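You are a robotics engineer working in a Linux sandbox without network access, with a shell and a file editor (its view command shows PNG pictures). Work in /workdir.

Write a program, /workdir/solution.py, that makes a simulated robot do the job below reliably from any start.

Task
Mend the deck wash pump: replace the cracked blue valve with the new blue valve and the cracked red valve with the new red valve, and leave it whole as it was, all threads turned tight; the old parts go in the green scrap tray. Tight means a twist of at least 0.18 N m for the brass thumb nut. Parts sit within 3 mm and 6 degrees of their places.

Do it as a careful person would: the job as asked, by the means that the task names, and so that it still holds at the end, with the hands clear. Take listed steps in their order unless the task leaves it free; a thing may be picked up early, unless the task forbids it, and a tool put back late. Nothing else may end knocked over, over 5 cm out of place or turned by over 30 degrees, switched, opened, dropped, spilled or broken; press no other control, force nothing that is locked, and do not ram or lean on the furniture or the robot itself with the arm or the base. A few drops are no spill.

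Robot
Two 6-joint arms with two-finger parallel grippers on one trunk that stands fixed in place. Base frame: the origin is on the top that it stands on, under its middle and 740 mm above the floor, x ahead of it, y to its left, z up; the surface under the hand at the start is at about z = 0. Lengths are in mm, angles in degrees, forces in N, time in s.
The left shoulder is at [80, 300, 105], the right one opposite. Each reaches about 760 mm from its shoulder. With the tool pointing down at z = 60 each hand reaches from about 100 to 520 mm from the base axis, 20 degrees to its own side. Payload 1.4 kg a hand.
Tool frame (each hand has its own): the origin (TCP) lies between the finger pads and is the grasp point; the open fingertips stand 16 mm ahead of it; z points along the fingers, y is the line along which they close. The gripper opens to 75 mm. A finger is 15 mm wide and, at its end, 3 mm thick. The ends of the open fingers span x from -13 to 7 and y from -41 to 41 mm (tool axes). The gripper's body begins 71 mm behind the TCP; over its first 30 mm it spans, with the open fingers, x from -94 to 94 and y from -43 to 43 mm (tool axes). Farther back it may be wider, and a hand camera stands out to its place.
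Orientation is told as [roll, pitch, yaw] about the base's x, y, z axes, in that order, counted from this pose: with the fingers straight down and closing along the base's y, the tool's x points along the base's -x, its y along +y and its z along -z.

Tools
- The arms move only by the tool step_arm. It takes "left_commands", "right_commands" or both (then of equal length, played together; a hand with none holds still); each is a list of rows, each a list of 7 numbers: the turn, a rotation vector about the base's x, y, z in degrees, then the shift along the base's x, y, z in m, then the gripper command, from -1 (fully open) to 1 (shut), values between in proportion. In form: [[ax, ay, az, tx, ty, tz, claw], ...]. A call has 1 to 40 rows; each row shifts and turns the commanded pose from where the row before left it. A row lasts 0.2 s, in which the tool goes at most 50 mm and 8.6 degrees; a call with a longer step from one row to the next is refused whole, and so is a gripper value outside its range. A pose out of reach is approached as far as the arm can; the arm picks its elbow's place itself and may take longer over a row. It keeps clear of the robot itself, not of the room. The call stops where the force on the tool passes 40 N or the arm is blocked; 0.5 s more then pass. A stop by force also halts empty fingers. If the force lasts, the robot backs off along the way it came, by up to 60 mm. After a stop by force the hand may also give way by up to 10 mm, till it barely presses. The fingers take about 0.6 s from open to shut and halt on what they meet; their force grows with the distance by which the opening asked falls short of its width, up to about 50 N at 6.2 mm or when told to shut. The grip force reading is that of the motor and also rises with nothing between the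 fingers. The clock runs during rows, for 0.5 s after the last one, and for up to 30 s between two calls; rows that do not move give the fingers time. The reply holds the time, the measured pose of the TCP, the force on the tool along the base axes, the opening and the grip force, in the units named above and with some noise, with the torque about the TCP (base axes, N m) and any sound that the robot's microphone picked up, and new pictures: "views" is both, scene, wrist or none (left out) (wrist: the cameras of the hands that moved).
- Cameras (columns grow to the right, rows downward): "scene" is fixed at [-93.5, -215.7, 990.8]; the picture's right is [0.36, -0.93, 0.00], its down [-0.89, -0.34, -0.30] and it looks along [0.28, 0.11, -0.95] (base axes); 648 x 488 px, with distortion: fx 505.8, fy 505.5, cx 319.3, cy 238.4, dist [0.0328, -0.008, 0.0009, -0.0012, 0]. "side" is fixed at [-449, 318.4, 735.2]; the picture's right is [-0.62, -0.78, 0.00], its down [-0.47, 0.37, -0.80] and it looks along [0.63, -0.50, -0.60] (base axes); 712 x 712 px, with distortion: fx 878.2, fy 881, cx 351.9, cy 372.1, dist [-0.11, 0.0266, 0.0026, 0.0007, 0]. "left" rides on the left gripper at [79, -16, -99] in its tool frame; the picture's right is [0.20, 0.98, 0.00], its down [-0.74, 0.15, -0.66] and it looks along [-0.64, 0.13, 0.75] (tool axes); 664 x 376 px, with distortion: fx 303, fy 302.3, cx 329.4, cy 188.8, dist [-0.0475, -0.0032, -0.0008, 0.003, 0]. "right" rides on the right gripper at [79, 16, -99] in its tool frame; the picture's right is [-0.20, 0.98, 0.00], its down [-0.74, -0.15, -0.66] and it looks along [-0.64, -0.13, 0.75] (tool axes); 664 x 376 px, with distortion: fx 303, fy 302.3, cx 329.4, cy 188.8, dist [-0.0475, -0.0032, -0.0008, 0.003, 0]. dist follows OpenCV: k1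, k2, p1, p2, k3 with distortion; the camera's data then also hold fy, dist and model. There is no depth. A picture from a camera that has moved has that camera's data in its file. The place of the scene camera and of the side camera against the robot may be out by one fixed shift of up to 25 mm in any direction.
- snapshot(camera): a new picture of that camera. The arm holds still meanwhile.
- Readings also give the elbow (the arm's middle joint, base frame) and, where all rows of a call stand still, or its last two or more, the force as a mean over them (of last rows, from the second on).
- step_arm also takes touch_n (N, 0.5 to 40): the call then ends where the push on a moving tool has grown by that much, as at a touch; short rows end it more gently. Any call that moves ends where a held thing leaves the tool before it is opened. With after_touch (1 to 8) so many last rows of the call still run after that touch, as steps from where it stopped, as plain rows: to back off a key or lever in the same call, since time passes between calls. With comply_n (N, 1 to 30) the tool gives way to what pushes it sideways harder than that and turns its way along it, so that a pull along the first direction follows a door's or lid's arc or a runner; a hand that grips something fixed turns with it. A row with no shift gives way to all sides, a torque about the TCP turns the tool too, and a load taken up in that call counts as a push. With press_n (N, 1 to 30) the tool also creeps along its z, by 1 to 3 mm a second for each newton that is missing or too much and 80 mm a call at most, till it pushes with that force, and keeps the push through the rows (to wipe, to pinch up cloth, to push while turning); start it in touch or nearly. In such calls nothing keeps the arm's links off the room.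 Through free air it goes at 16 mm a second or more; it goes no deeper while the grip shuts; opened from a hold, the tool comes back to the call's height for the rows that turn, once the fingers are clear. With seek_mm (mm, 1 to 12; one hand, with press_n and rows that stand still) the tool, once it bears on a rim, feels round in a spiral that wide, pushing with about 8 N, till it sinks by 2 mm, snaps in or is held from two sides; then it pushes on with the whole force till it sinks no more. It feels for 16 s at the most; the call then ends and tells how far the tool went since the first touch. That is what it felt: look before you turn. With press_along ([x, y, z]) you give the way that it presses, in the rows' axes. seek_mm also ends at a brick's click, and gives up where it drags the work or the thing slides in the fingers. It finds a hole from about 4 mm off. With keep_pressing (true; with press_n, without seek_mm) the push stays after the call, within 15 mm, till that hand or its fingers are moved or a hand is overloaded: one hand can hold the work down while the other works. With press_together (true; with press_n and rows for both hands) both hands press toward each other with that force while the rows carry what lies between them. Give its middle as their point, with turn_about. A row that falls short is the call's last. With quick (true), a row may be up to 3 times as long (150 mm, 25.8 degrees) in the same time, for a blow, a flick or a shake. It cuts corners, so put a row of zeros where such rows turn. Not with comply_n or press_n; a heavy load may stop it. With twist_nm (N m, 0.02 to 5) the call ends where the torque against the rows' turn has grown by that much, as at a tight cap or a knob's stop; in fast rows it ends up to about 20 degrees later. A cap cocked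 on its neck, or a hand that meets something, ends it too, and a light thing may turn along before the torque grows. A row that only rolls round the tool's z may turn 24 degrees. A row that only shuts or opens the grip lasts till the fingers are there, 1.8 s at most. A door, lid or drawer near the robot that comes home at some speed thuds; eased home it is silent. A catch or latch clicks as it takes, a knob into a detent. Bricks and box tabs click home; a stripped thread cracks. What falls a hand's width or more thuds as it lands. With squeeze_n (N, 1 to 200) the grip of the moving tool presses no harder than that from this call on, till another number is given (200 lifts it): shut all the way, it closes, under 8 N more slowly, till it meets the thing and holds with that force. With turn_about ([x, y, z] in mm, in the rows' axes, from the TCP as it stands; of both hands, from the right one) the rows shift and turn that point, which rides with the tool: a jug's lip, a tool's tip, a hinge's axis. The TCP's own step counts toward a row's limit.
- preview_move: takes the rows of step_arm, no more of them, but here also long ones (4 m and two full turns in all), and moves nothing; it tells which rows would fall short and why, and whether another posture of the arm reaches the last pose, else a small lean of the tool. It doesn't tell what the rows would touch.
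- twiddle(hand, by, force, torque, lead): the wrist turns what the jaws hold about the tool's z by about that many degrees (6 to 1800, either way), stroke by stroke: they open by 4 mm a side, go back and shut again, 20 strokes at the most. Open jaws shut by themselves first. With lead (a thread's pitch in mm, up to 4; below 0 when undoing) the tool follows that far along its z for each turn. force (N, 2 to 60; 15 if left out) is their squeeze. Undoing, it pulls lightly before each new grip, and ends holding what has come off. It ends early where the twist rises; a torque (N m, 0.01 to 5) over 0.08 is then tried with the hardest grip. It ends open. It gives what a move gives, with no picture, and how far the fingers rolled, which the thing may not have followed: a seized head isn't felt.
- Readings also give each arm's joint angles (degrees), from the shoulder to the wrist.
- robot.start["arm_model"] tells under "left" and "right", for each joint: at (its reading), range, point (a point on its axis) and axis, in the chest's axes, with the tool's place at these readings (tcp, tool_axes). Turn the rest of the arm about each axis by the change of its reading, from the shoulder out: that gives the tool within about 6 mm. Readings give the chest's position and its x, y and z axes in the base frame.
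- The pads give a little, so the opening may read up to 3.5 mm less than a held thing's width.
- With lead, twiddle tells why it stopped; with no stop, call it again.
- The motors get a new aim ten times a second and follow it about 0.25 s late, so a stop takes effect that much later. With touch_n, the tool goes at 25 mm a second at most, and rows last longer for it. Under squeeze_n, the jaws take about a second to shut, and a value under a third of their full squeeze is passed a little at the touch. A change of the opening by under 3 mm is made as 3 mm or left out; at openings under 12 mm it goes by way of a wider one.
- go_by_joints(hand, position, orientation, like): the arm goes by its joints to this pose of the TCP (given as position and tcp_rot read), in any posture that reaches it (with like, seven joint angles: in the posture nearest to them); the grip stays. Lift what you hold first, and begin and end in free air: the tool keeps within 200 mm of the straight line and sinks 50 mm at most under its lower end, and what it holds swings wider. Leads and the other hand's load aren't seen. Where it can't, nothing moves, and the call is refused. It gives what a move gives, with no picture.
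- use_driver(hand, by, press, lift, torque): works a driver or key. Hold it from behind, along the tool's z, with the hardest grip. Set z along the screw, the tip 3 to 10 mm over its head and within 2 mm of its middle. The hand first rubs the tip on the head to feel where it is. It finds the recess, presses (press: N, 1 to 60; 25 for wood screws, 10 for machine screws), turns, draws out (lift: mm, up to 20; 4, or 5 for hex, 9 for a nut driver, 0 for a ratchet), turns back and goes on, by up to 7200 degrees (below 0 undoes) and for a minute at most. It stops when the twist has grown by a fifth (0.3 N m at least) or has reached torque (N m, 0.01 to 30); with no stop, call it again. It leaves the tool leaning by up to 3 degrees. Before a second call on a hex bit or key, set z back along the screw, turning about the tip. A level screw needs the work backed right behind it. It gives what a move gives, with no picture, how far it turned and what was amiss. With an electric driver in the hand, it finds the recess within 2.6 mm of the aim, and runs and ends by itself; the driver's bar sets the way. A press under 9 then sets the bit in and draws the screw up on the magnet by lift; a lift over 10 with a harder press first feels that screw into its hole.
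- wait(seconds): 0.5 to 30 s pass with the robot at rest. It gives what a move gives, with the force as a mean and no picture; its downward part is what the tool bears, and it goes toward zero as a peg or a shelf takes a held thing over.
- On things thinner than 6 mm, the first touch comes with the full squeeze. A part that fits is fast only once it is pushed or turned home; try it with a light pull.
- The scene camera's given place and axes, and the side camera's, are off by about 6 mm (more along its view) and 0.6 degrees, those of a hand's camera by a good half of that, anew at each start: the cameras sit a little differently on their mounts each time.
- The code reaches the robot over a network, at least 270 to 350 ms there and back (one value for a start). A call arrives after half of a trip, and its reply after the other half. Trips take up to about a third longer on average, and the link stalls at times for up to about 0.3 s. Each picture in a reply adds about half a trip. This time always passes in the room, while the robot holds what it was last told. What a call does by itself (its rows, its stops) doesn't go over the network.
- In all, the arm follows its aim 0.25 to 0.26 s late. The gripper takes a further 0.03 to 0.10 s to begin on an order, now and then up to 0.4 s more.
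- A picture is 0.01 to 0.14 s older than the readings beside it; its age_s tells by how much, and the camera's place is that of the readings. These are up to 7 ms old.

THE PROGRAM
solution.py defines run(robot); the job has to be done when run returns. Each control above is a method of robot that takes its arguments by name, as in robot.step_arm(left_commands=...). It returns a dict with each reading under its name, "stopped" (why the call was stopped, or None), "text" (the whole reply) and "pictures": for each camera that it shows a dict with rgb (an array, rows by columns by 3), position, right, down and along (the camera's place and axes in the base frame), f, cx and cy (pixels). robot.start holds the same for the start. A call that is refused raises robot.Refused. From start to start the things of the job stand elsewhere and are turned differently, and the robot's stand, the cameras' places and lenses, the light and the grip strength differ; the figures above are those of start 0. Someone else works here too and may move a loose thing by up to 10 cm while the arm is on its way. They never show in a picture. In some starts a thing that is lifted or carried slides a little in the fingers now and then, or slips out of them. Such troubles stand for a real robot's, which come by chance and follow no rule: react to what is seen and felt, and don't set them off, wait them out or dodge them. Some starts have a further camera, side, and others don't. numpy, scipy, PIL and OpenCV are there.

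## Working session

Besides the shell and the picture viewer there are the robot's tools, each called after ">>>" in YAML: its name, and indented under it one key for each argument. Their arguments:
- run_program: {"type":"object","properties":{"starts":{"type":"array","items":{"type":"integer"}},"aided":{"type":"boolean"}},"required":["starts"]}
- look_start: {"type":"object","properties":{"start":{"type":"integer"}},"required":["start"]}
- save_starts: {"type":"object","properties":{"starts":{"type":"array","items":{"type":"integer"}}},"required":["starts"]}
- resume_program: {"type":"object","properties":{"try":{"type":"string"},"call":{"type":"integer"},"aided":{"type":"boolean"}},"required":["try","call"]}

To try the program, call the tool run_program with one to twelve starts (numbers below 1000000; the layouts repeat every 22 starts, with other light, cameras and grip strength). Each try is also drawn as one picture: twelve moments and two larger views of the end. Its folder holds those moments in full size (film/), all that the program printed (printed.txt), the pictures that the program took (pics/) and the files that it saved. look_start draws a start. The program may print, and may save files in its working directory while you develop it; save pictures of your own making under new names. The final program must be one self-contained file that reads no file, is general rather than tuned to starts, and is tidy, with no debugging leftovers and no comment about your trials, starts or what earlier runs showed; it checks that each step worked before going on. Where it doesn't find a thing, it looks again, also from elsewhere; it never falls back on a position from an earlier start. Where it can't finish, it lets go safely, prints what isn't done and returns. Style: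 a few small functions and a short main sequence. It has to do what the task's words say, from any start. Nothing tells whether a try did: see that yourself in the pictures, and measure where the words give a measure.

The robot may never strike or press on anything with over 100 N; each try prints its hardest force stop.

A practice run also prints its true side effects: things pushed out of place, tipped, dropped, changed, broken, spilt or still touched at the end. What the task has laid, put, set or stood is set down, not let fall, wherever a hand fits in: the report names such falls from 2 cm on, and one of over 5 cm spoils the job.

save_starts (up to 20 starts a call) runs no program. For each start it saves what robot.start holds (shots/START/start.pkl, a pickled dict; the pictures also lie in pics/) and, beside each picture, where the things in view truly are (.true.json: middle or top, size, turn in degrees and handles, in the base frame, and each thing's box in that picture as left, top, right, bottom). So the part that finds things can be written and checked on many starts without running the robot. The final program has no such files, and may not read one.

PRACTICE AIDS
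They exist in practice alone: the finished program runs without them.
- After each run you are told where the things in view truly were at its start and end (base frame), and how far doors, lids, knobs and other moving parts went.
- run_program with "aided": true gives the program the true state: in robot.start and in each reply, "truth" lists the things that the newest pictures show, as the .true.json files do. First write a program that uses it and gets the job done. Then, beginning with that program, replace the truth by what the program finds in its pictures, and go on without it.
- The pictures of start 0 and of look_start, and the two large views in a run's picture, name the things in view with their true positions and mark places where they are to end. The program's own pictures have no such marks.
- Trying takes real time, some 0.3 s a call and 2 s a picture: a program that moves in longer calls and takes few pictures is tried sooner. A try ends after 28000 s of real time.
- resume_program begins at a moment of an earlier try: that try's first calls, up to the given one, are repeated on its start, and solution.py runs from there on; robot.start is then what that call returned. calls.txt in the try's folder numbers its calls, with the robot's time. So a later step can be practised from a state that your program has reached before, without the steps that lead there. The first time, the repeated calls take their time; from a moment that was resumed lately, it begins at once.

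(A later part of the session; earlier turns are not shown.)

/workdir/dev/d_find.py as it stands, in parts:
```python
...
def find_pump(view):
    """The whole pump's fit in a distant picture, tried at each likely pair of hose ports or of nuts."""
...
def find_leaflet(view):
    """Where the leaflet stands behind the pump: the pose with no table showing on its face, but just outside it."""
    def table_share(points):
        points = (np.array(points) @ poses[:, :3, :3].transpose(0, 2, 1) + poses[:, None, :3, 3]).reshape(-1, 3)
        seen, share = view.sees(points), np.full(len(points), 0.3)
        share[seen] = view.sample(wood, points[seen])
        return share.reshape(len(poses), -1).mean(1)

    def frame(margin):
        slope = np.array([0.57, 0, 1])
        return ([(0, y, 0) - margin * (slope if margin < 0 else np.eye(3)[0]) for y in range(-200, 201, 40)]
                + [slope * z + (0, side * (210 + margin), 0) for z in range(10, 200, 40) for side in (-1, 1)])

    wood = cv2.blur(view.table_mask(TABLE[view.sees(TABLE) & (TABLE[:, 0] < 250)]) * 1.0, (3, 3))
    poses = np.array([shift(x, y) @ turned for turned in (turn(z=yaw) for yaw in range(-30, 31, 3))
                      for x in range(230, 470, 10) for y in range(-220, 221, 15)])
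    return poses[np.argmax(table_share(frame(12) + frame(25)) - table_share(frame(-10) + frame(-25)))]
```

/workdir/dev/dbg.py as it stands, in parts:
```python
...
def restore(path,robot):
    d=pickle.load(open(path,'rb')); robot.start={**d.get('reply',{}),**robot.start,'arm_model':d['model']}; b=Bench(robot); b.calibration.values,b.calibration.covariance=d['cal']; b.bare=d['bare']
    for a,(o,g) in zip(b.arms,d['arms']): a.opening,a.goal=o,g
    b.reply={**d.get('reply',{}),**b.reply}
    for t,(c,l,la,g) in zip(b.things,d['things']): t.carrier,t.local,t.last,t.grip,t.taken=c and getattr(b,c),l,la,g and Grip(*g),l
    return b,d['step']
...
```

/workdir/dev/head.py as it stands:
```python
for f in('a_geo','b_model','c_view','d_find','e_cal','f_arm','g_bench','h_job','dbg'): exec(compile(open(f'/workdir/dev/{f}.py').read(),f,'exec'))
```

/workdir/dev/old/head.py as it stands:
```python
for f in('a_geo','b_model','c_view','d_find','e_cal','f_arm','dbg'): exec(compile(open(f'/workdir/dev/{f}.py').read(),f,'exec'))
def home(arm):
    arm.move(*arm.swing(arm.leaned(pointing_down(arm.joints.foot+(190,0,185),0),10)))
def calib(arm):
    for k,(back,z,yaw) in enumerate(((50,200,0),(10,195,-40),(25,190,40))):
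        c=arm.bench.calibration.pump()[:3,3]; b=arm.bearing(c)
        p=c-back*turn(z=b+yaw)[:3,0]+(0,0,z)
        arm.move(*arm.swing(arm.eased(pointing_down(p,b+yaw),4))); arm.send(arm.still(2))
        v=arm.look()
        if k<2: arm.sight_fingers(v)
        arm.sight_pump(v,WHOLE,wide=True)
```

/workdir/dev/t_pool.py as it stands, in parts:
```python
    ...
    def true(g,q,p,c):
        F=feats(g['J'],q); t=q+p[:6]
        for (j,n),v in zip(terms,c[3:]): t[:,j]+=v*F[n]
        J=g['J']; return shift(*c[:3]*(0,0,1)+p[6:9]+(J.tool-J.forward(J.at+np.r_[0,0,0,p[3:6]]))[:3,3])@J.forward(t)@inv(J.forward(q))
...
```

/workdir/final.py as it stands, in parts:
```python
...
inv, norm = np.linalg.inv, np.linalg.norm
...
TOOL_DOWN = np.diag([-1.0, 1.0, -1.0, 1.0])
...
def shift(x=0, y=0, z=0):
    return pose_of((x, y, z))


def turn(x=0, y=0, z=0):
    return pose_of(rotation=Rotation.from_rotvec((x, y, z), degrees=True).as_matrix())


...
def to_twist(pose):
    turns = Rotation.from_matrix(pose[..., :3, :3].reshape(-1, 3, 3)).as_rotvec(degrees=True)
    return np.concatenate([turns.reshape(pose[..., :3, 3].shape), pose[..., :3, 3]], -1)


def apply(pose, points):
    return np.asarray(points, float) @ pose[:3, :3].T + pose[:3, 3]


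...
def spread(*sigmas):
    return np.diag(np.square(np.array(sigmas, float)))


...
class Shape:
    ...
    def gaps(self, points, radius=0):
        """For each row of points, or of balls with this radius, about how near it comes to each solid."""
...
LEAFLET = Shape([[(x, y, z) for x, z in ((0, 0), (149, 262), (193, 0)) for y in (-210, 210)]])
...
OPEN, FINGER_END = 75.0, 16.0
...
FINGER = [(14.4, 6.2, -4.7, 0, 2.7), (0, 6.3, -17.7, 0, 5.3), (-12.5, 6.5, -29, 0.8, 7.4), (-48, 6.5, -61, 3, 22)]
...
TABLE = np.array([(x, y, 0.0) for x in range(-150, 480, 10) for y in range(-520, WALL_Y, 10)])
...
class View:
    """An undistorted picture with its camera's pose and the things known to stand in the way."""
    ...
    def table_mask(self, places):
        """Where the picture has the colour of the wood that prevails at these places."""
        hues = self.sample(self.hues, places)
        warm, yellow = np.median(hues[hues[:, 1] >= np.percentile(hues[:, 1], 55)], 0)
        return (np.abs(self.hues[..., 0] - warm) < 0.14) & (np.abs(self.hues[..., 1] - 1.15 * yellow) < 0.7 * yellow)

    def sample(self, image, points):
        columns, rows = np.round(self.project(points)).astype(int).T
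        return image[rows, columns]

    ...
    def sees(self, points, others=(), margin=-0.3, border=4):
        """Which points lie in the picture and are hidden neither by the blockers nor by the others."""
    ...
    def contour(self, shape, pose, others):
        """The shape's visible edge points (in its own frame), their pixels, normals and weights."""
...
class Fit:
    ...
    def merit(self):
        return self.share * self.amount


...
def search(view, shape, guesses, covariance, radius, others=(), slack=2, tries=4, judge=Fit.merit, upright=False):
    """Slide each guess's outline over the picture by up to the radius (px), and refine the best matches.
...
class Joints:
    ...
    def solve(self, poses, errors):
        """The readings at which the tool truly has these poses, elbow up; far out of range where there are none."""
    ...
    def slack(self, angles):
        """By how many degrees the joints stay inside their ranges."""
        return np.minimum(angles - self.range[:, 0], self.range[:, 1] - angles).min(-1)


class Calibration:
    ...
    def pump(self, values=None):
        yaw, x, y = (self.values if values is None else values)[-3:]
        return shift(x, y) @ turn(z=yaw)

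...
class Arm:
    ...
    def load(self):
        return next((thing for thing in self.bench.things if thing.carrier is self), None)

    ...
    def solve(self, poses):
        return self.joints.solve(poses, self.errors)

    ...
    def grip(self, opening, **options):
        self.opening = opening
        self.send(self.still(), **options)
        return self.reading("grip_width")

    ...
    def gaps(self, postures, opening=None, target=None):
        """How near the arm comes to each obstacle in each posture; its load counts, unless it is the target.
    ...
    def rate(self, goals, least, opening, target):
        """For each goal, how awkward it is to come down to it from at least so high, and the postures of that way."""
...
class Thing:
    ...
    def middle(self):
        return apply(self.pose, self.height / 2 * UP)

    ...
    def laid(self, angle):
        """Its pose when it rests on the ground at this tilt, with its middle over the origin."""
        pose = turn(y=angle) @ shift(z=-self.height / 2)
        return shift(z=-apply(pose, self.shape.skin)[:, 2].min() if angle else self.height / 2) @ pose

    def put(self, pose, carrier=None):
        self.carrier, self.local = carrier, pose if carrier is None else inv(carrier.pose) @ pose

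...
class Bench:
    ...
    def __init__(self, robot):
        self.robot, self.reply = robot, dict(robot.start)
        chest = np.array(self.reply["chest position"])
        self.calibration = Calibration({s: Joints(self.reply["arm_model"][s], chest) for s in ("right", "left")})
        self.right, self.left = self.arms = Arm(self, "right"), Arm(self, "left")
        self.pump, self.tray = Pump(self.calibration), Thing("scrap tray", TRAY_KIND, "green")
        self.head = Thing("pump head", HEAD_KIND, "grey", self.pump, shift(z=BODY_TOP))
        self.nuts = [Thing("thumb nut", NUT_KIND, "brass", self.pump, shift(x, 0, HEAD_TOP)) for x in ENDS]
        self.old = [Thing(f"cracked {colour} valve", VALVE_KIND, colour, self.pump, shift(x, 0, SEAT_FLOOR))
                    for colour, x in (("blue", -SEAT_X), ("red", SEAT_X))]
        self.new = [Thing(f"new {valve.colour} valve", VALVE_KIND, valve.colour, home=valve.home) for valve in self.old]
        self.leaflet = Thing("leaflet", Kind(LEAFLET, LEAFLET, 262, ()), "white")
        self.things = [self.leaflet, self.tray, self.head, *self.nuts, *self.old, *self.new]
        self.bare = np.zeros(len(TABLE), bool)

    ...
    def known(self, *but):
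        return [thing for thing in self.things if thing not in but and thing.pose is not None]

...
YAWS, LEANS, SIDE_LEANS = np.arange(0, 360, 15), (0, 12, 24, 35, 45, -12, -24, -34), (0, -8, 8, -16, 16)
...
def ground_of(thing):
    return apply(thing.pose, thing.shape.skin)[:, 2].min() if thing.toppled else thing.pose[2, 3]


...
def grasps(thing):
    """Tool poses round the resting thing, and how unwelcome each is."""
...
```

View /workdir/view/m.png

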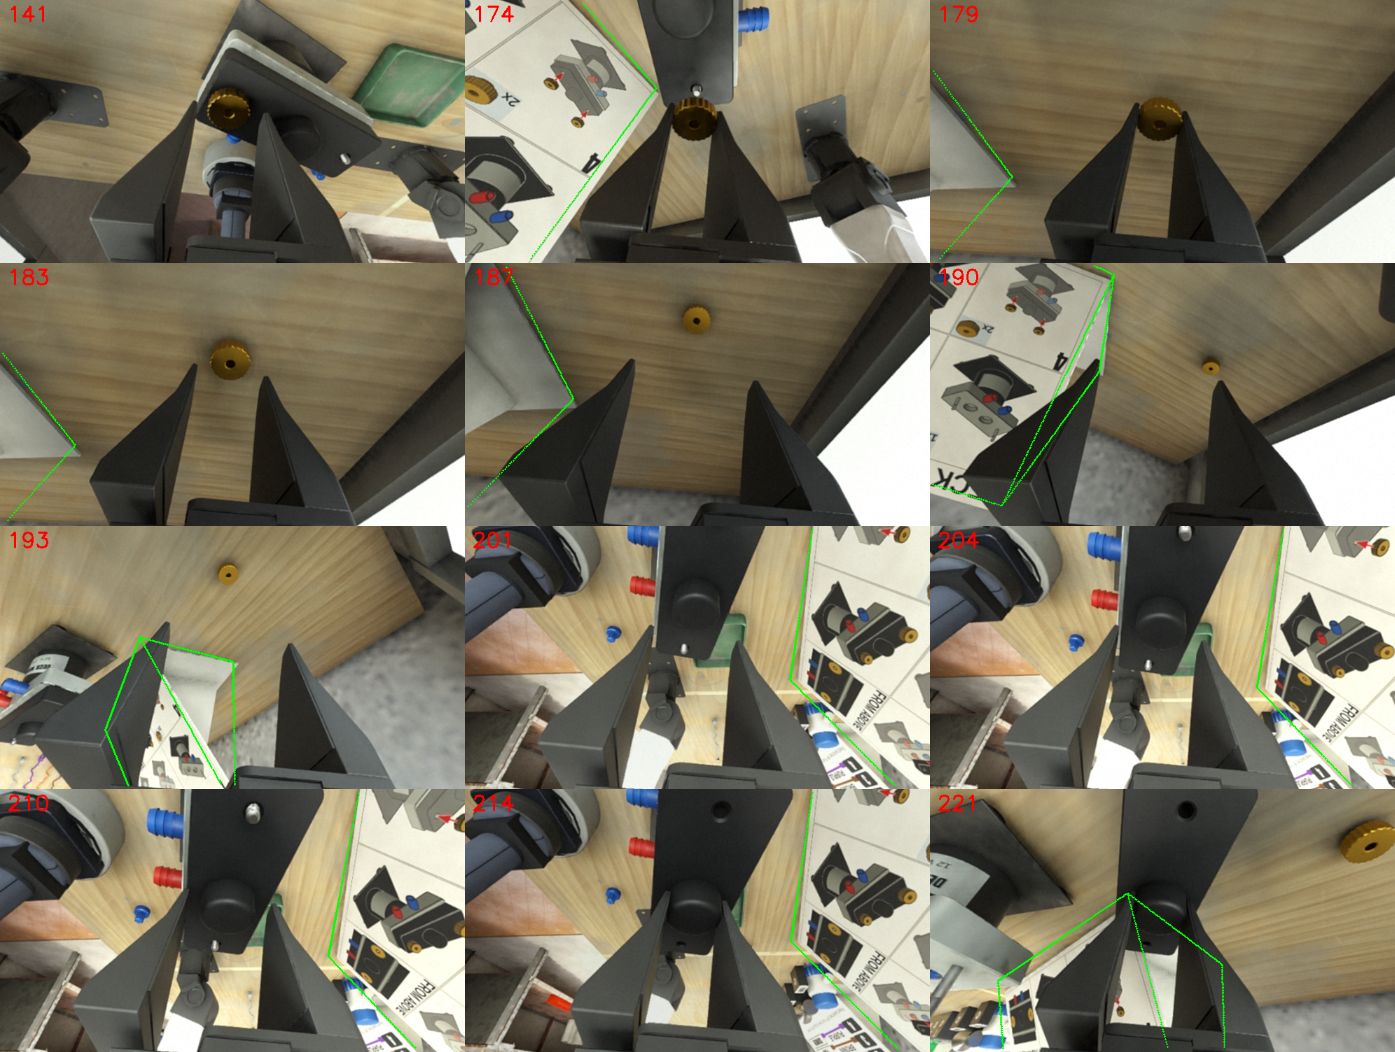

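```bash
cd /workdir; cat > dev/t_156.py <<'E'
import os,sys,glob,json; os.makedirs('/tmp/off',exist_ok=True); os.chdir('/tmp/off'); exec(open('/workdir/dev/head.py').read())
def pic(p):
    d=json.load(open(p+'.json')); d['rgb']=cv2.imread(p+'.png')[...,::-1]; return d
R='/workdir/runs/039_start156/pics/'
L=shift(402,-96)@turn(z=-78+90)@shift(-96); P=shift(165,-8)
v=View(pic(R+'018_scene')); f=find_leaflet(v); im=v.rgb.copy()
for po,c in ((L,(0,255,0)),(f,(255,0,0))):
    for u,w in v.contour(LEAFLET,po,[])[1]: cv2.circle(im,(int(u),int(w)),1,c,-1)
m=v.table_mask(TABLE[v.sees(TABLE) & (TABLE[:, 0] < 250)])
cv2.imwrite('/workdir/view/m.png',np.hstack([im,np.dstack([m*np.uint8(255)]*3)])[...,::-1])
E
python dev/t_156.py; grep -h '^leaflet' runs/03[368]_*/out.txt | wc -l; ls shots | wc -l; ls runs | wc -l; du -sh runs; df -h . | tail -1
```

```text
36
40
163
15G	runs
/dev/vda        252G   19G   63G  23% /
```

View /workdir/view/m.png

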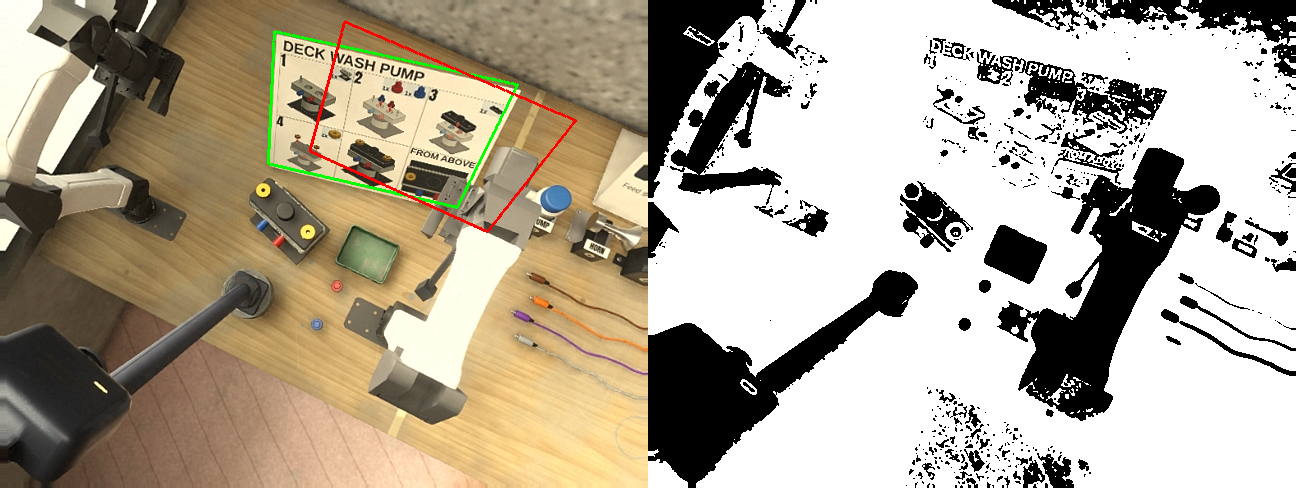

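```bash
cd /workdir; cat dev/lib.py | head -45; cat > dev/t_leafset.py <<'E'
import os,sys,glob,json; os.makedirs('/tmp/off',exist_ok=True); os.chdir('/tmp/off'); exec(open('/workdir/dev/head.py').read())
def pic(p):
    d=json.load(open(p+'.json')); d['rgb']=cv2.imread(p+'.png')[...,::-1].copy(); return d
def TH(things): return {t['name']:shift(*t['centre'][:2])@turn(z=t['yaw']) for t in things if 'centre' in t}
out=[]
for r in sorted(glob.glob('/workdir/runs/0[23]*_start*')):
    try: st=pickle.load(open(r+'/log.pkl','rb'))[2]
    except Exception: continue
    T=TH(st.get('truth') or [])
    if 'pump leaflet' not in T: continue
    P={c:sorted(glob.glob(r+f'/pics/*_{c}.png')) for c in ('scene','side')}
    P={c:pic(p[1][:-4]) for c,p in P.items() if len(p)>1}
    if P and r.split('start')[1] not in [o[0].split('start')[1] for o in out]: out.append((r.split('/')[-1],P,T))
U={156:(402,-96,-78,165,-8),157:(475,-155,-86,145,-24),158:(501,-89,-99,168,-39),159:(446,58,-87,159,18),160:(405,-58,-81,166,-16),161:(445,-44,-87,159,-32),162:(452,35,-88,186,-39),163:(455,53,-95,162,-13),164:(454,-143,-100,176,17),165:(503,7,-98,156,-46),166:(377,48,-84,154,-37),167:(449,-40,-97,163,-40)}
for s,(x,y,a,px,py) in U.items():
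    r=f'/workdir/runs/039_start{s}'; P={c:sorted(glob.glob(r+f'/pics/*_{c}.png')) for c in ('scene','side')}
    out.append((f'039_start{s}',{c:pic(p[1][:-4]) for c,p in P.items() if len(p)>1},{'pump leaflet':shift(x,y)@turn(z=a),'deck wash pump':shift(px,py)}))
for s in range(40):
    st=pickle.load(open(f'/workdir/shots/{s}/start.pkl','rb')); T={}
    for f in glob.glob(f'/workdir/shots/{s}/pics/*.true.json'): T.update(TH(json.load(open(f))['things']))
    out.append((f'shot_start{s}',{c:p for c,p in st['pictures'].items() if c in ('scene','side')},T))
res=[]
for n,P,T in out:
    views=[View(p) for p in P.values()]; fits=[find_pump(v) for v in views]; k=int(np.argmax([f.merit() for f in fits]))
    res.append((n,list(P.items()),k,[f.pose for f in fits],T))
pickle.dump(res,open('/tmp/leafset.pkl','wb')); print(len(res))
E
time python dev/t_leafset.py
```

```text
import numpy as np, pickle, cv2
from scipy.spatial.transform import Rotation as Rot
np.set_printoptions(precision=2,suppress=True,linewidth=160)
R0=np.diag([-1.,1,-1])
BASE={'left':np.array([60,300.]),'right':np.array([60,-300.])}
def ori(yaw,lean,az=None):
    az=yaw if az is None else az
    return (Rot.from_euler('z',az,degrees=True)*Rot.from_euler('y',-lean,degrees=True)*Rot.from_euler('z',yaw-az,degrees=True)).as_matrix()@R0
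def azim(s,p): d=np.array(p[:2])-BASE[s]; return np.degrees(np.arctan2(d[1],d[0]))
class Rec:
    """Records every reply."""
    def __init__(s,robot): s.r=robot; s.start=robot.start; s.Refused=robot.Refused; s.f=open('log.pkl','wb'); s.put('start',{},robot.start)
    def put(s,n,k,r): pickle.dump((n,k,r),s.f); s.f.flush()
    def __getattr__(s,n):
        def f(**k):
            r=getattr(s.r,n)(**k); s.put(n,k,r); return r
        return f
def load(run):
    import glob
    f=open(glob.glob(f'/workdir/runs/{run}*/log.pkl' if '_' not in run else f'/workdir/runs/{run}/log.pkl')[0],'rb'); out=[]
    while True:
        try: out.append(pickle.load(f))
        except EOFError: return out
def pose(r,s): return np.array(r[s+'_position']), Rot.from_euler('xyz',r[s+'_tcp_rot'],degrees=True).as_matrix()@R0
def extra(r): return ' | '.join(l for l in r['text'].split('\n') if not l.startswith(('left_','right_','chest','time_s')) and 'allow a turn' not in l)
class X:
    def __init__(s,robot):
        s.robot=Rec(robot); s.last=robot.start; s.cmd={h:pose(s.last,h) for h in BASE}; s.claw={h:-1 for h in BASE}
    def show(s,h,r,tag=''):
        s.last=r; a,b=pose(r,h); p,R=s.cmd[h]
        print(tag,h,'t',r['time_s'],'at',a,'err',a-p,Rot.from_matrix(b@R.T).as_rotvec(degrees=True).round(1),'q',r[h+'_joint angles'],'F',r[h+'_ft_force'],'M',r[h+'_wrist_torque'],'w',r[h+'_grip_width'],r[h+'_grip_force'],r['stopped'],extra(r))
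    def go(s,h,p,R=None,views='none',claw=None,step=30,still=0,**k):
        p0,Ra=s.cmd[h]; p=np.array(p,float); R=Ra if R is None else R
        if claw is not None: s.claw[h]=claw
        rv=Rot.from_matrix(R@Ra.T).as_rotvec(degrees=True)
        n=int(max(1,np.ceil(np.linalg.norm(p-p0)/step),np.ceil(np.linalg.norm(rv)/8)))
        rows=[[*(rv/n),*((p-p0)/n/1000),s.claw[h]]]*n+[[0]*6+[s.claw[h]]]*still
        r=s.robot.step_arm(**{h+'_commands':[[float(x) for x in w] for w in rows]},views=views,**k); s.cmd[h]=(p,R)
        s.show(h,r); return r
    def sync(s,h): s.cmd[h]=pose(s.last,h)
def truth(r,name): return [t for t in r['truth'] if t['name']==name and 'centre' in t]
126
real	3m44.902s
user	5m52.317s
sys	0m1.286s
```

```bash
cd /workdir; cat > dev/t_leaf2.py <<'E'
import os,sys,glob,json; os.makedirs('/tmp/off',exist_ok=True); os.chdir('/tmp/off'); exec(open('/workdir/dev/head.py').read())
S=pickle.load(open('/tmp/leafset.pkl','rb'))
def evaluate(finder,name,allviews=False):
    E=[];N=[]
    for n,P,k,fits,T in S:
        for j in (range(len(P)) if allviews else [k]):
            v=View(P[j][1]); L=T['pump leaflet']@turn(z=90)@shift(-96)
            f=finder(v)
            if j==k: f=shift(*(T['deck wash pump']-fits[j])[:2,3]+(2.5,0))@f
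            c=np.array([(0,-210,0),(0,210,0)]); d=apply(inv(L)@f,c)-c
            E.append([d[0,0],d[1,0],d[:,1].mean()]); N.append(n+':'+P[j][0]+'*'*(j==k))
    E=np.array(E); w=np.abs(E).max(1); print(name,'median',np.median(E,0),'abs',np.median(np.abs(E),0),'>15:',(w>15).sum(),'>25:',(w>25).sum(),'>40:',(w>40).sum(),'of',len(w))
    for i in np.argsort(-w)[:8]: print('   ',N[i],E[i].round())
    return E
if __name__=='__main__': evaluate(find_leaflet,'old')
E
time python dev/t_leaf2.py
```

```text
old median [ 1.23  1.39 -0.98] abs [5.06 5.05 4.63] >15: 13 >25: 4 >40: 2 of 126
    026_start78:scene* [  39. -132.  -35.]
    039_start156:scene* [-29.  58. -72.]
    033_start121:side* [-26.  25.  20.]
    shot_start32:side* [25. -4. -0.]
    032_start119:side* [-8. 21. 24.]
    033_start128:side* [  1.   1. -24.]
    039_start158:side* [-21.   0.   3.]
    shot_start9:side* [ 5. 13. 21.]
real	0m30.262s
user	0m55.677s
sys	0m2.988s
```

```bash
cd /workdir; cat > dev/t_leaf3.py <<'E'
exec(open('/workdir/dev/t_leaf2.py').read().split("if __name__")[0])
poses = np.array([shift(x, y) @ turned for turned in (turn(z=yaw) for yaw in range(-30, 31, 3))
                  for x in range(230, 470, 10) for y in range(-220, 221, 15)])
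def make(mode,edge):
  def finder(view):
    def table_share(points):
        points = (np.array(points) @ poses[:, :3, :3].transpose(0, 2, 1) + poses[:, None, :3, 3]).reshape(-1, 3)
        seen, share = view.sees(points), np.full(len(points), 0.3)
        share[seen] = view.sample(wood, points[seen])
        return share.reshape(len(poses), -1).mean(1)
    def frame(margin):
        slope = np.array([0.57, 0, 1])
        return ([(0, y, 0) - margin * (slope if margin < 0 else np.eye(3)[0]) for y in range(-200, 201, 40)]
                + [slope * z + (0, side * (210 + margin), 0) for z in range(10, 200, 40) for side in (-1, 1)])
    places=TABLE[view.sees(TABLE) & (TABLE[:, 0] < 250)]
    yellow=view.hues[...,1]; m=view.table_mask(places)
    if mode==1: m=m*np.minimum(yellow/np.percentile(view.sample(yellow,places),75),1)**2
    if mode==2: m=m*np.minimum(yellow/np.percentile(view.sample(yellow,places),75),1)
    wood = cv2.blur(m * 1.0, (3, 3))
    score=table_share(frame(12) + frame(25)) - table_share(frame(-10) + frame(-25))
    if not edge: return poses[np.argmax(score)]
    return search(view, LEAFLET, poses[np.argsort(-score)[:edge]], spread(0.1, 0.1, 3, 10, 10, 1), 6, tries=6).pose
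  return finder
for a in ((1,0),(2,0),(1,30)): evaluate(make(*a),a)
E
time python dev/t_leaf3.py
```

```text
(1, 0) median [-0.73  0.09  0.25] abs [5.02 4.97 4.79] >15: 8 >25: 1 >40: 1 of 126
    026_start78:scene* [-10. -76.  -5.]
    032_start119:side* [-8. 21. 24.]
    shot_start34:side* [-17.   5.  12.]
    shot_start15:side* [-17.  -9.  -5.]
    036_start135:scene* [-13.  16.   3.]
    038_start154:scene* [16. -6. -7.]
    shot_start24:scene* [-6. 16. 11.]
    036_start139:scene* [16. -6. -8.]
(2, 0) median [ 1.    0.77 -0.32] abs [4.85 4.82 4.7 ] >15: 8 >25: 1 >40: 1 of 126
    026_start78:scene* [  29. -122.  -35.]
    032_start119:side* [-8. 21. 24.]
    033_start128:side* [  1.   1. -24.]
    shot_start9:side* [ 5. 13. 21.]
    036_start135:scene* [-13.  16.   3.]
    038_start154:scene* [16. -6. -7.]
    shot_start24:scene* [-6. 16. 11.]
    036_start139:scene* [16. -6. -8.]
(1, 30) median [-0.14  0.83  0.43] abs [2.45 3.08 2.12] >15: 1 >25: 1 >40: 1 of 126
    026_start78:scene* [-27. -86.  -7.]
    038_start151:scene* [ -8. -12. -12.]
    020_start21:scene* [-11.   4.   3.]
    shot_start31:side* [-10. -11.  -7.]
    shot_start21:scene* [-11.  -2.   2.]
    022_start19:scene* [ -5. -10.  -6.]
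    shot_start0:side* [10.  6. -5.]
    036_start139:scene* [ 9.  4. -5.]
real	1m45.907s
user	2m47.950s
sys	0m5.482s
```

```bash
cd /workdir; cat > dev/t_leaf4.py <<'E'
exec(open('/workdir/dev/t_leaf3.py').read().split("for a in")[0])
n,P,k,fits,T=[s for s in S if s[0]=='026_start78'][0]
L=T['pump leaflet']@turn(z=90)@shift(-96); print(to_twist(L))
v=View(P[k][1]); f=make(1,30)(v); im=v.rgb.copy()
for po,c in ((L,(0,255,0)),(f,(255,0,0))):
    for u,w in v.contour(LEAFLET,po,[])[1]: cv2.circle(im,(int(u),int(w)),1,c,-1)
m=v.table_mask(TABLE[v.sees(TABLE) & (TABLE[:, 0] < 250)])
cv2.imwrite('/workdir/view/m.png',np.hstack([im,np.dstack([m*np.uint8(255)]*3)])[...,::-1])
A=np.array([to_twist(T['pump leaflet']@turn(z=90)@shift(-96))[[2,3,4]] for *_,T in S]); print(A.min(0),A.max(0))
E
time python dev/t_leaf4.py
```

```text
[  0.     0.     6.   281.53  37.97   0.  ]
[ -21.    281.53 -161.7 ] [ 15.   407.93  81.4 ]
real	0m1.281s
user	0m1.431s
sys	0m0.232s
```

View /workdir/view/m.png

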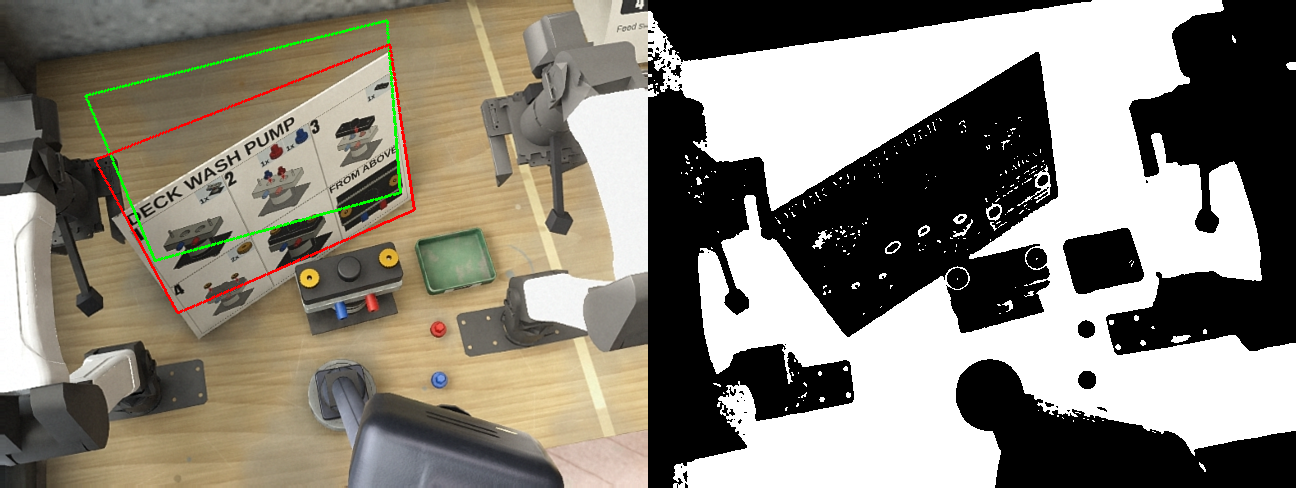

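```bash
cd /workdir; mkdir -p dev/old9; cp dev/[a-h]_*.py dev/old9/; python - <<'E'
import sys; sys.path.insert(0,'dev'); from sub import sub
sub('dev/d_find.py',
('''    """Where the leaflet stands behind the pump: the pose with no table showing on its face, but just outside it."""''',
 '''    """Where the leaflet stands behind the pump: the best fit among poses with wood just outside its face, but not on it."""'''),
('''    wood = cv2.blur(view.table_mask(TABLE[view.sees(TABLE) & (TABLE[:, 0] < 250)]) * 1.0, (3, 3))
''','''    places, yellow = TABLE[view.sees(TABLE) & (TABLE[:, 0] < 250)], view.hues[..., 1]
    wood = cv2.blur(view.table_mask(places) * np.minimum(yellow / np.percentile(view.sample(yellow, places), 75), 1.0) ** 2, (3, 3))
'''),
('''    return poses[np.argmax(table_share(frame(12) + frame(25)) - table_share(frame(-10) + frame(-25)))]''',
 '''    likeliest = np.argsort(table_share(frame(-10) + frame(-25)) - table_share(frame(12) + frame(25)))[:30]
    return search(view, LEAFLET, poses[likeliest], spread(0.1, 0.1, 3, 10, 10, 1), 6, tries=6).pose'''))
s=open('dev/d_find.py').read()
s=s.replace('''    wood = cv2.blur(view.table_mask(places) * np.minimum(yellow / np.percentile(view.sample(yellow, places), 75), 1.0) ** 2, (3, 3))
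''','''    depth = np.minimum(yellow / np.percentile(view.sample(yellow, places), 75), 1.0)
    wood = cv2.blur(view.table_mask(places) * depth ** 2, (3, 3))
''')
open('dev/d_find.py','w').write(s)
E
python dev/t_leaf2.py | head -5
cat > dev/t_slips.py <<'E'
import glob,re,pickle,numpy as np
for r in sorted(glob.glob('/workdir/runs/0[23]*_start*')):
    try: t=open(r+'/out.txt').read().split('\n')
    except Exception: continue
    step=''
    for i,l in enumerate(t):
        if l.startswith('STEP'): step=l[5:]
        if 'held thing left the tool' in l and not any('DROPPED' in x for x in t[max(i-6,0):i+3]):
            p=re.search(r'p(\[.*?\])',l).group(1); nxt=None
            name=next((re.search(r'the (.*) has left',x).group(1) for x in t[i:i+4] if 'has left' in x),'?')
            for x in t[i:i+150]:
                m=re.search(re.escape(name)+r' (\S+) (\d+) col (\S+).*true (\[.*?\]) y\S+ t(\d+) err \[(.*)\]',x)
                if m and np.linalg.norm(np.array(m.group(6).split(),float))<12: nxt=m.group(4,5); break
            print(r.split('/')[-1],step[:22],'|',name,p,nxt)
E
python dev/t_slips.py
```

```text
old median [-0.14  0.83  0.43] abs [2.45 3.08 2.12] >15: 1 >25: 1 >40: 1 of 126
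    026_start78:scene* [-27. -86.  -7.]
    038_start151:scene* [ -8. -12. -12.]
    020_start21:scene* [-11.   4.   3.]
    shot_start31:side* [-10. -11.  -7.]
020_start13 3 park new red valve | new red valve [206.4, -218.1, 195.7] ('[101.0, -160.0, 13.0]', '0')
023_start50 2 park thumb nut | thumb nut [275.6, -232.6, 162.7] ('[323.0, -248.0, 8.0]', '180')
029_start50 3 park thumb nut | thumb nut [301.6, 299.1, 38.7] ('[300.0, 298.0, 8.0]', '0')
029_start50 11 fasten thumb nut | thumb nut [237.1, -145.1, 164.5] ('[247.0, -160.0, 8.0]', '0')
029_start57 6 mount new blue valve | new blue valve [47.0, -161.4, 74.2] ('[47.0, -177.0, 13.0]', '0')
029_start57 8 mount new red valve | new red valve [102.7, -75.4, 188.6] ('[32.0, -75.0, 10.0]', '110')
029_start81 6 mount new blue valve | new blue valve [178.8, -230.8, 88.4] ('[169.0, -267.0, 10.0]', '110')
029_start87 11 fasten thumb nut | thumb nut [247.2, -138.5, 134.0] ('[255.0, -140.0, 8.0]', '0')
030_start0 4 drop thumb nut | thumb nut [380.7, -163.2, 90.1] ('[317.0, -136.0, 8.0]', '180')
030_start1 4 drop thumb nut | thumb nut [340.3, -313.7, 150.1] ('[344.0, -305.0, 8.0]', '180')
030_start1 4 drop thumb nut | thumb nut [325.5, -232.9, 52.4] ('[322.0, -235.0, 13.0]', '90')
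030_start5 5 drop thumb nut | ? [344.2, -43.2, 28.4] NoneTraceback (most recent call last):
  File "/workdir/dev/t_slips.py", line 9, in <module>
    p=re.search(r'p(\[.*?\])',l).group(1); nxt=None
      ^^^^^^^^^^^^^^^^^^^^^^^^^^^^^^^^
AttributeError: 'NoneType' object has no attribute 'group'
```

```bash
cd /workdir; sed -i "s/if 'held thing left the tool' in l and/if 'held thing left the tool' in l and ' p[' in l and/" dev/t_slips.py; python dev/t_slips.py | tail -n +13
```

```text
030_start9 5 drop thumb nut | thumb nut [290.8, -326.5, 132.2] ('[304.0, -318.0, 8.0]', '180')
030_start9 8 drop new blue valve | new blue valve [337.2, -241.5, 90.2] ('[305.0, -235.0, 10.0]', '110')
030_start9 8 drop new blue valve | new blue valve [337.4, -240.1, 61.1] ('[381.0, -235.0, 10.0]', '110')
030_start9 8 drop new blue valve | new blue valve [376.6, -300.8, 54.3] ('[381.0, -300.0, 13.0]', '0')
030_start9 8 drop new blue valve | new blue valve [337.0, -241.5, 156.3] ('[366.0, -265.0, 10.0]', '110')
032_start114 2 park thumb nut | thumb nut [198.4, -108.7, 206.0] ('[185.0, -94.0, 131.0]', '4')
032_start114 3 park thumb nut | thumb nut [260.7, 78.1, 139.7] ('[245.0, 96.0, 8.0]', '0')
032_start124 4 park pump head | pump head [142.7, -17.5, 184.1] ('[148.0, -15.0, 120.0]', '0')
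032_start124 4 park pump head | pump head [142.0, -17.3, 186.9] ('[148.0, -15.0, 120.0]', '0')
032_start124 6 mount new blue valve | new blue valve [138.4, -104.9, 195.8] ('[163.0, -112.0, 13.0]', '0')
032_start124 11 fasten thumb nut | ? [283.8, -86.0, 132.4] None
033_start116 3 park thumb nut | thumb nut [227.9, 161.0, 190.1] ('[241.0, 58.0, 8.0]', '0')
033_start116 11 fasten thumb nut | thumb nut [237.9, -138.5, 163.6] ('[249.0, -151.0, 8.0]', '0')
033_start118 3 park thumb nut | thumb nut [161.6, 53.1, 185.8] ('[160.0, 207.0, 8.0]', '180')
033_start118 10 fasten thumb nut | thumb nut [287.7, 232.9, 113.1] ('[252.0, 265.0, 8.0]', '180')
033_start118 10 fasten thumb nut | thumb nut [271.5, 207.7, 80.9] ('[319.0, 246.0, 8.0]', '180')
033_start122 5 scrap cracked blue v | cracked blue valve [164.3, -191.0, 143.4] ('[170.0, -243.0, 14.0]', '110')
033_start124 2 park thumb nut | thumb nut [166.6, -72.2, 167.4] ('[162.0, -72.0, 135.0]', '0')
033_start125 2 park thumb nut | thumb nut [146.2, -64.1, 169.5] ('[154.0, -78.0, 136.0]', '0')
033_start128 5 scrap cracked blue v | cracked blue valve [214.9, -187.5, 74.1] ('[211.0, -184.0, 17.0]', '0')
036_start134 11 fasten thumb nut | thumb nut [259.2, -320.2, 53.9] ('[262.0, -319.0, 8.0]', '0')
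036_start135 7 scrap cracked red va | cracked red valve [224.6, -198.5, 158.4] ('[229.0, -299.0, 14.0]', '110')
036_start141 11 fasten thumb nut | thumb nut [262.0, -309.7, 127.3] ('[263.0, -320.0, 8.0]', '0')
036_start142 3 park thumb nut | thumb nut [189.9, 112.1, 202.7] ('[191.0, 98.0, 14.0]', '143')
037_start142 4 take thumb nut | thumb nut [360.8, 253.5, 117.3] ('[276.0, 295.0, 13.0]', '90')
037_start142 4 take thumb nut | thumb nut [331.1, 329.7, 153.7] ('[298.0, 207.0, 8.0]', '180')
038_start145 4 park pump head | pump head [177.2, -27.9, 195.1] ('[166.0, -41.0, 120.0]', '0')
038_start145 4 park pump head | pump head [174.7, -28.8, 181.9] ('[165.0, -41.0, 120.0]', '0')
038_start145 7 scrap cracked red va | cracked red valve [215.2, -268.3, 48.7] ('[239.0, -241.0, 14.0]', '110')
038_start146 3 park thumb nut | thumb nut [137.6, 102.0, 188.5] ('[189.0, 83.0, 13.0]', '90')
038_start149 10 fasten thumb nut | thumb nut [298.7, 267.3, 54.9] ('[303.0, 269.0, 8.0]', '0')
038_start149 10 fasten thumb nut | thumb nut [301.0, 268.2, 63.2] ('[303.0, 268.0, 8.0]', '0')
038_start152 11 fasten thumb nut | thumb nut [179.5, -74.2, 180.7] ('[133.0, -76.0, 22.0]', '90')
```

```bash
cd /workdir; cat > dev/t_under.py <<'E'
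import os,sys,glob,re; os.makedirs('/tmp/off',exist_ok=True); os.chdir('/tmp/off'); exec(open('/workdir/dev/head.py').read())
def bench(run,st):
    L0=pickle.load(open(f'/workdir/runs/{run}/log.pkl','rb'))[2]; L0={k:v for k,v in L0.items() if k=='arm_model'}
    return restore(f'/workdir/runs/{run}/state{st}.pkl',type('R',(),{'start':L0})())[0]
def tuck(arm,out):
    q=arm.TUCKED + out*np.array([arm.joints.sense*np.sign(arm.joints.foot[1]),0.33,-0.3,0,0,0]); a=np.zeros(7); a[arm.joints.used]=q; arm.bench.reply[arm.side+'_joint angles']=a
def slant(arm,thing,opening=40,leans=(0,15,25,35,45,55,-15,-25),sides=(0,-15,15,-30,30)):
    G=[];N=[]
    for lean,side in itertools.product(leans,sides):
        hand=TOOL_DOWN@turn(y=-lean)@turn(x=side)@shift(z=4-FINGER_END)
        low=apply(hand,[(x,y,FINGER_END) for x in FINGER[0][1:3] for y in (-opening/2-3,opening/2+3)])[:,2].min()
        hand[2,3]+=ground_of(thing)+2.5-low
        for yaw in YAWS: G.append(shift(*thing.middle[:2])@turn(z=yaw)@hand); N.append((lean,side,yaw))
    G=np.array(G); N=np.array(N); ok=np.ones(len(G),bool); room=np.full(len(G),99.)
    for back in (0,25,50,80):
        q=arm.solve(G[ok]@shift(z=-back)); good=arm.joints.slack(q)>2; g=np.full(len(q),-9.)
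        if good.any(): gg=arm.gaps(q[good],opening,thing); gg[:,0]+=4; g[good]=gg.min(1)
        room[ok]=np.minimum(room[ok],g); ok=room>0
        if not ok.any(): break
    return N[ok],room[ok]
def plain(arm,thing):
    thing.grip=thing.grips[int(thing.toppled)]; G,c=grasps(thing); q=arm.solve(G); ok=arm.joints.slack(q)>2.5
    if not ok.any(): return 0
    g=arm.gaps(q[ok],thing.grip.opening,thing); g[:,0]+=4; G=G[ok][g.min(1)>0]
    return int(np.isfinite(arm.rate(G[:100],30,thing.grip.opening,thing)[0]).sum()) if len(G) else 0
if __name__=='__main__':
  B=bench('038_start152',11); n=B.nuts[1]; print(to_twist(B.pump.pose),apply(inv(B.pump.pose),(133,-76,22)))
  n.put(shift(133,-76,8.6)@turn(z=-47)@n.laid(90))
  for arm in B.arms:
    tuck(arm.other,75); tuck(arm,0); t=time.time(); N,r=slant(arm,n); print(arm.side,plain(arm,n),len(N),time.time()-t); print(np.c_[N,r.round()][np.argsort(-r)[:15]].tolist())
E
python dev/t_under.py
```

```text
[  -0.     -0.   -107.64  144.71  -25.9     0.  ] [51.29  4.03 22.  ]
right 0 0 1.647043228149414
[]
left 0 0 0.8128960132598877
[]
```

```bash
cd /workdir; cat > dev/t_under2.py <<'E'
exec(open('/workdir/dev/t_under.py').read().split('if __name__')[0])
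B=bench('038_start152',11); n=B.nuts[1]
n.put(shift(133,-76,8.6)@turn(z=-47)@n.laid(90))
names=['table','wall']+[f'{t.name}{k}' for t in [B.pump]+B.known(n) for k in range(len(t.bulk.corners))]+[f'limb{k}' for k in range(9)]+['pole']+[f'stand{k}' for k in range(10)]
for opening in (36,1):
 for arm in B.arms:
    tuck(arm.other,75); tuck(arm,0); G=[];N=[]
    for lean,side in itertools.product((0,15,25,35,45,55,-15,-25,-35),(0,-15,15,-30,30,-45,45)):
        hand=TOOL_DOWN@turn(y=-lean)@turn(x=side)@shift(z=2-FINGER_END)
        low=apply(hand,[(x,y,FINGER_END) for x in FINGER[0][1:3] for y in (-opening/2-3,opening/2+3)])[:,2].min()
        hand[2,3]+=ground_of(n)+5-low
        for yaw in YAWS: G.append(shift(*n.middle[:2])@turn(z=yaw)@hand); N.append((lean,side,yaw))
    G=np.array(G); N=np.array(N); q=arm.solve(G); sl=arm.joints.slack(q); ok=sl>-10
    g=arm.gaps(q[ok],opening,n); g[:,0]+=4; print(arm.side,opening,ok.sum(),g.shape,len(names))
    for i in np.argsort(-g.min(1))[:8]: print('  ',N[ok][i],q[ok][i].round(),sl[ok][i].round(),[(names[j],round(g[i,j])) for j in np.argsort(g[i])[:3]])
E
python dev/t_under2.py
```

```text
right 36 1037 (1037, 45) 46
   [-35  15 285] [ 34.  -9. 149.  42.  50. 104.] 14.0 [('pump0', 3), ('pump2', 3), ('scrap tray1', 4)]
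   [-35   0 285] [ 40. -30. 162.  28.  56. 121.] -3.0 [('cracked blue valve1', 2), ('pump0', 3), ('cracked blue valve0', 5)]
   [-35 -30 240] [ 115.   -6.  150.   44.  132. -110.] 8.0 [('stand2', 2), ('stand7', 3), ('pump2', 4)]
   [-35 -15 315] [ 35. -20. 157.  29.  52.  90.] 18.0 [('pump2', 0), ('pump0', 1), ('scrap tray1', 5)]
   [-35  30 270] [ 31.  -3. 147.  46.  45. 107.] 11.0 [('cracked blue valve1', 0), ('cracked blue valve0', 1), ('pump0', 4)]
   [-35 -30 225] [113.   6. 139.  55. 128. -93.] 25.0 [('pump0', 0), ('pump2', 0), ('limb8', 1)]
   [-35 -30 345] [ 31.  -6. 149.  32.  43.  58.] 26.0 [('pump2', -1), ('scrap tray1', 1), ('pump0', 2)]
   [-35 -15 225] [ 111.  -13.  152.   39.  125. -107.] 11.0 [('pump0', -1), ('pump2', 2), ('stand2', 6)]
left 36 788 (788, 45) 46
   [-25 -15 255] [ 91.  58.  46.  94. 110. -12.] -6.0 [('pump0', -1), ('stand2', 2), ('pump head0', 3)]
   [-25 -30 255] [ 96.  53.  59.  85. 123.  -8.] 3.0 [('pump0', -2), ('limb8', -1), ('stand2', 3)]
   [-25   0 240] [ 89.  60.  42.  97. 102. -27.] -9.0 [('pump0', -3), ('pump head0', 1), ('stand2', 2)]
   [-35 -15 240] [ 95.  61.  46.  96. 118. -21.] -8.0 [('stand7', -5), ('limb8', -4), ('stand2', -1)]
   [-25  45 300] [60. 55. 61. 86. 44.  2.] 2.0 [('pump0', -5), ('pump2', -4), ('pump head0', 1)]
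   [-25 -15 240] [ 94.  49.  63.  82. 114. -24.] 6.0 [('pump0', -6), ('pump head0', -1), ('stand2', 4)]
   [-25  30 300] [65. 57. 52. 91. 58.  7.] -3.0 [('pump0', -6), ('pump2', -2), ('pump head0', 0)]
   [-25 -15 225] [ 96.  40.  77.  70. 117. -38.] 18.0 [('pump0', -6), ('pump head0', -2), ('pump2', 2)]
right 1 1045 (1045, 45) 46
   [-15 -45 330] [ 46. -54. 175.  13.  68.  92.] -0.0 [('pump0', 5), ('pump head0', 6), ('cracked blue valve0', 7)]
   [-25  45 165] [114. -27. 169.   6. 131. -71.] 6.0 [('pump0', 5), ('pump head0', 5), ('table', 7)]
   [-35   0 345] [ 42.  15. 123.  59.  59.  53.] 29.0 [('pump0', 4), ('pump1', 6), ('pump2', 8)]
   [-15  45 165] [108. -38. 171.   9. 121. -73.] 4.0 [('pump0', 4), ('pump head0', 5), ('pump1', 8)]
   [-25 -45  45] [ 41.  25. 117.  63.  44.  -4.] 25.0 [('pump0', 4), ('pump2', 5), ('table', 7)]
   [-25 -45  30] [ 36.  16. 129.  51.  40.  10.] 37.0 [('pump0', 4), ('table', 7), ('pump1', 8)]
   [ 15 -45 345] [ 65. -56. 171.  16.  92.  74.] 4.0 [('pump head0', 3), ('pump0', 4), ('pump1', 8)]
   [-35 -30  15] [ 38.  17. 126.  54.  47.  26.] 34.0 [('pump0', 3), ('table', 4), ('pump1', 7)]
left 1 799 (799, 45) 46
   [-35   0 345] [64. 56. 56. 90. 64. 45.] -2.0 [('pump0', 4), ('pump1', 6), ('pump2', 8)]
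   [-35  30 315] [61. 57. 59. 87. 51. 19.] 1.0 [('scrap tray1', 3), ('pump0', 4), ('table', 4)]
   [-35 -30  30] [60. 58. 58. 97. 59. 73.] -9.0 [('pump0', 1), ('table', 4), ('pump2', 7)]
   [-35  15 330] [63. 54. 61. 85. 58. 33.] 3.0 [('pump0', 1), ('pump head1', 1), ('pump2', 5)]
   [-15  45 285] [ 63.  59.  53.  91.  49. -14.] -3.0 [('pump0', -1), ('scrap tray1', 2), ('scrap tray2', 2)]
   [-25 -15 255] [ 91.  58.  47.  93. 110. -12.] -5.0 [('pump0', -1), ('pump head0', 3), ('stand2', 3)]
   [  0  45 270] [ 65.  56.  54.  90.  50. -32.] -2.0 [('pump0', -1), ('pump head0', 0), ('pump1', 8)]
   [-25 -30 255] [ 96.  53.  60.  84. 123.  -8.] 4.0 [('limb8', -2), ('pump0', -1), ('stand2', 2)]
```

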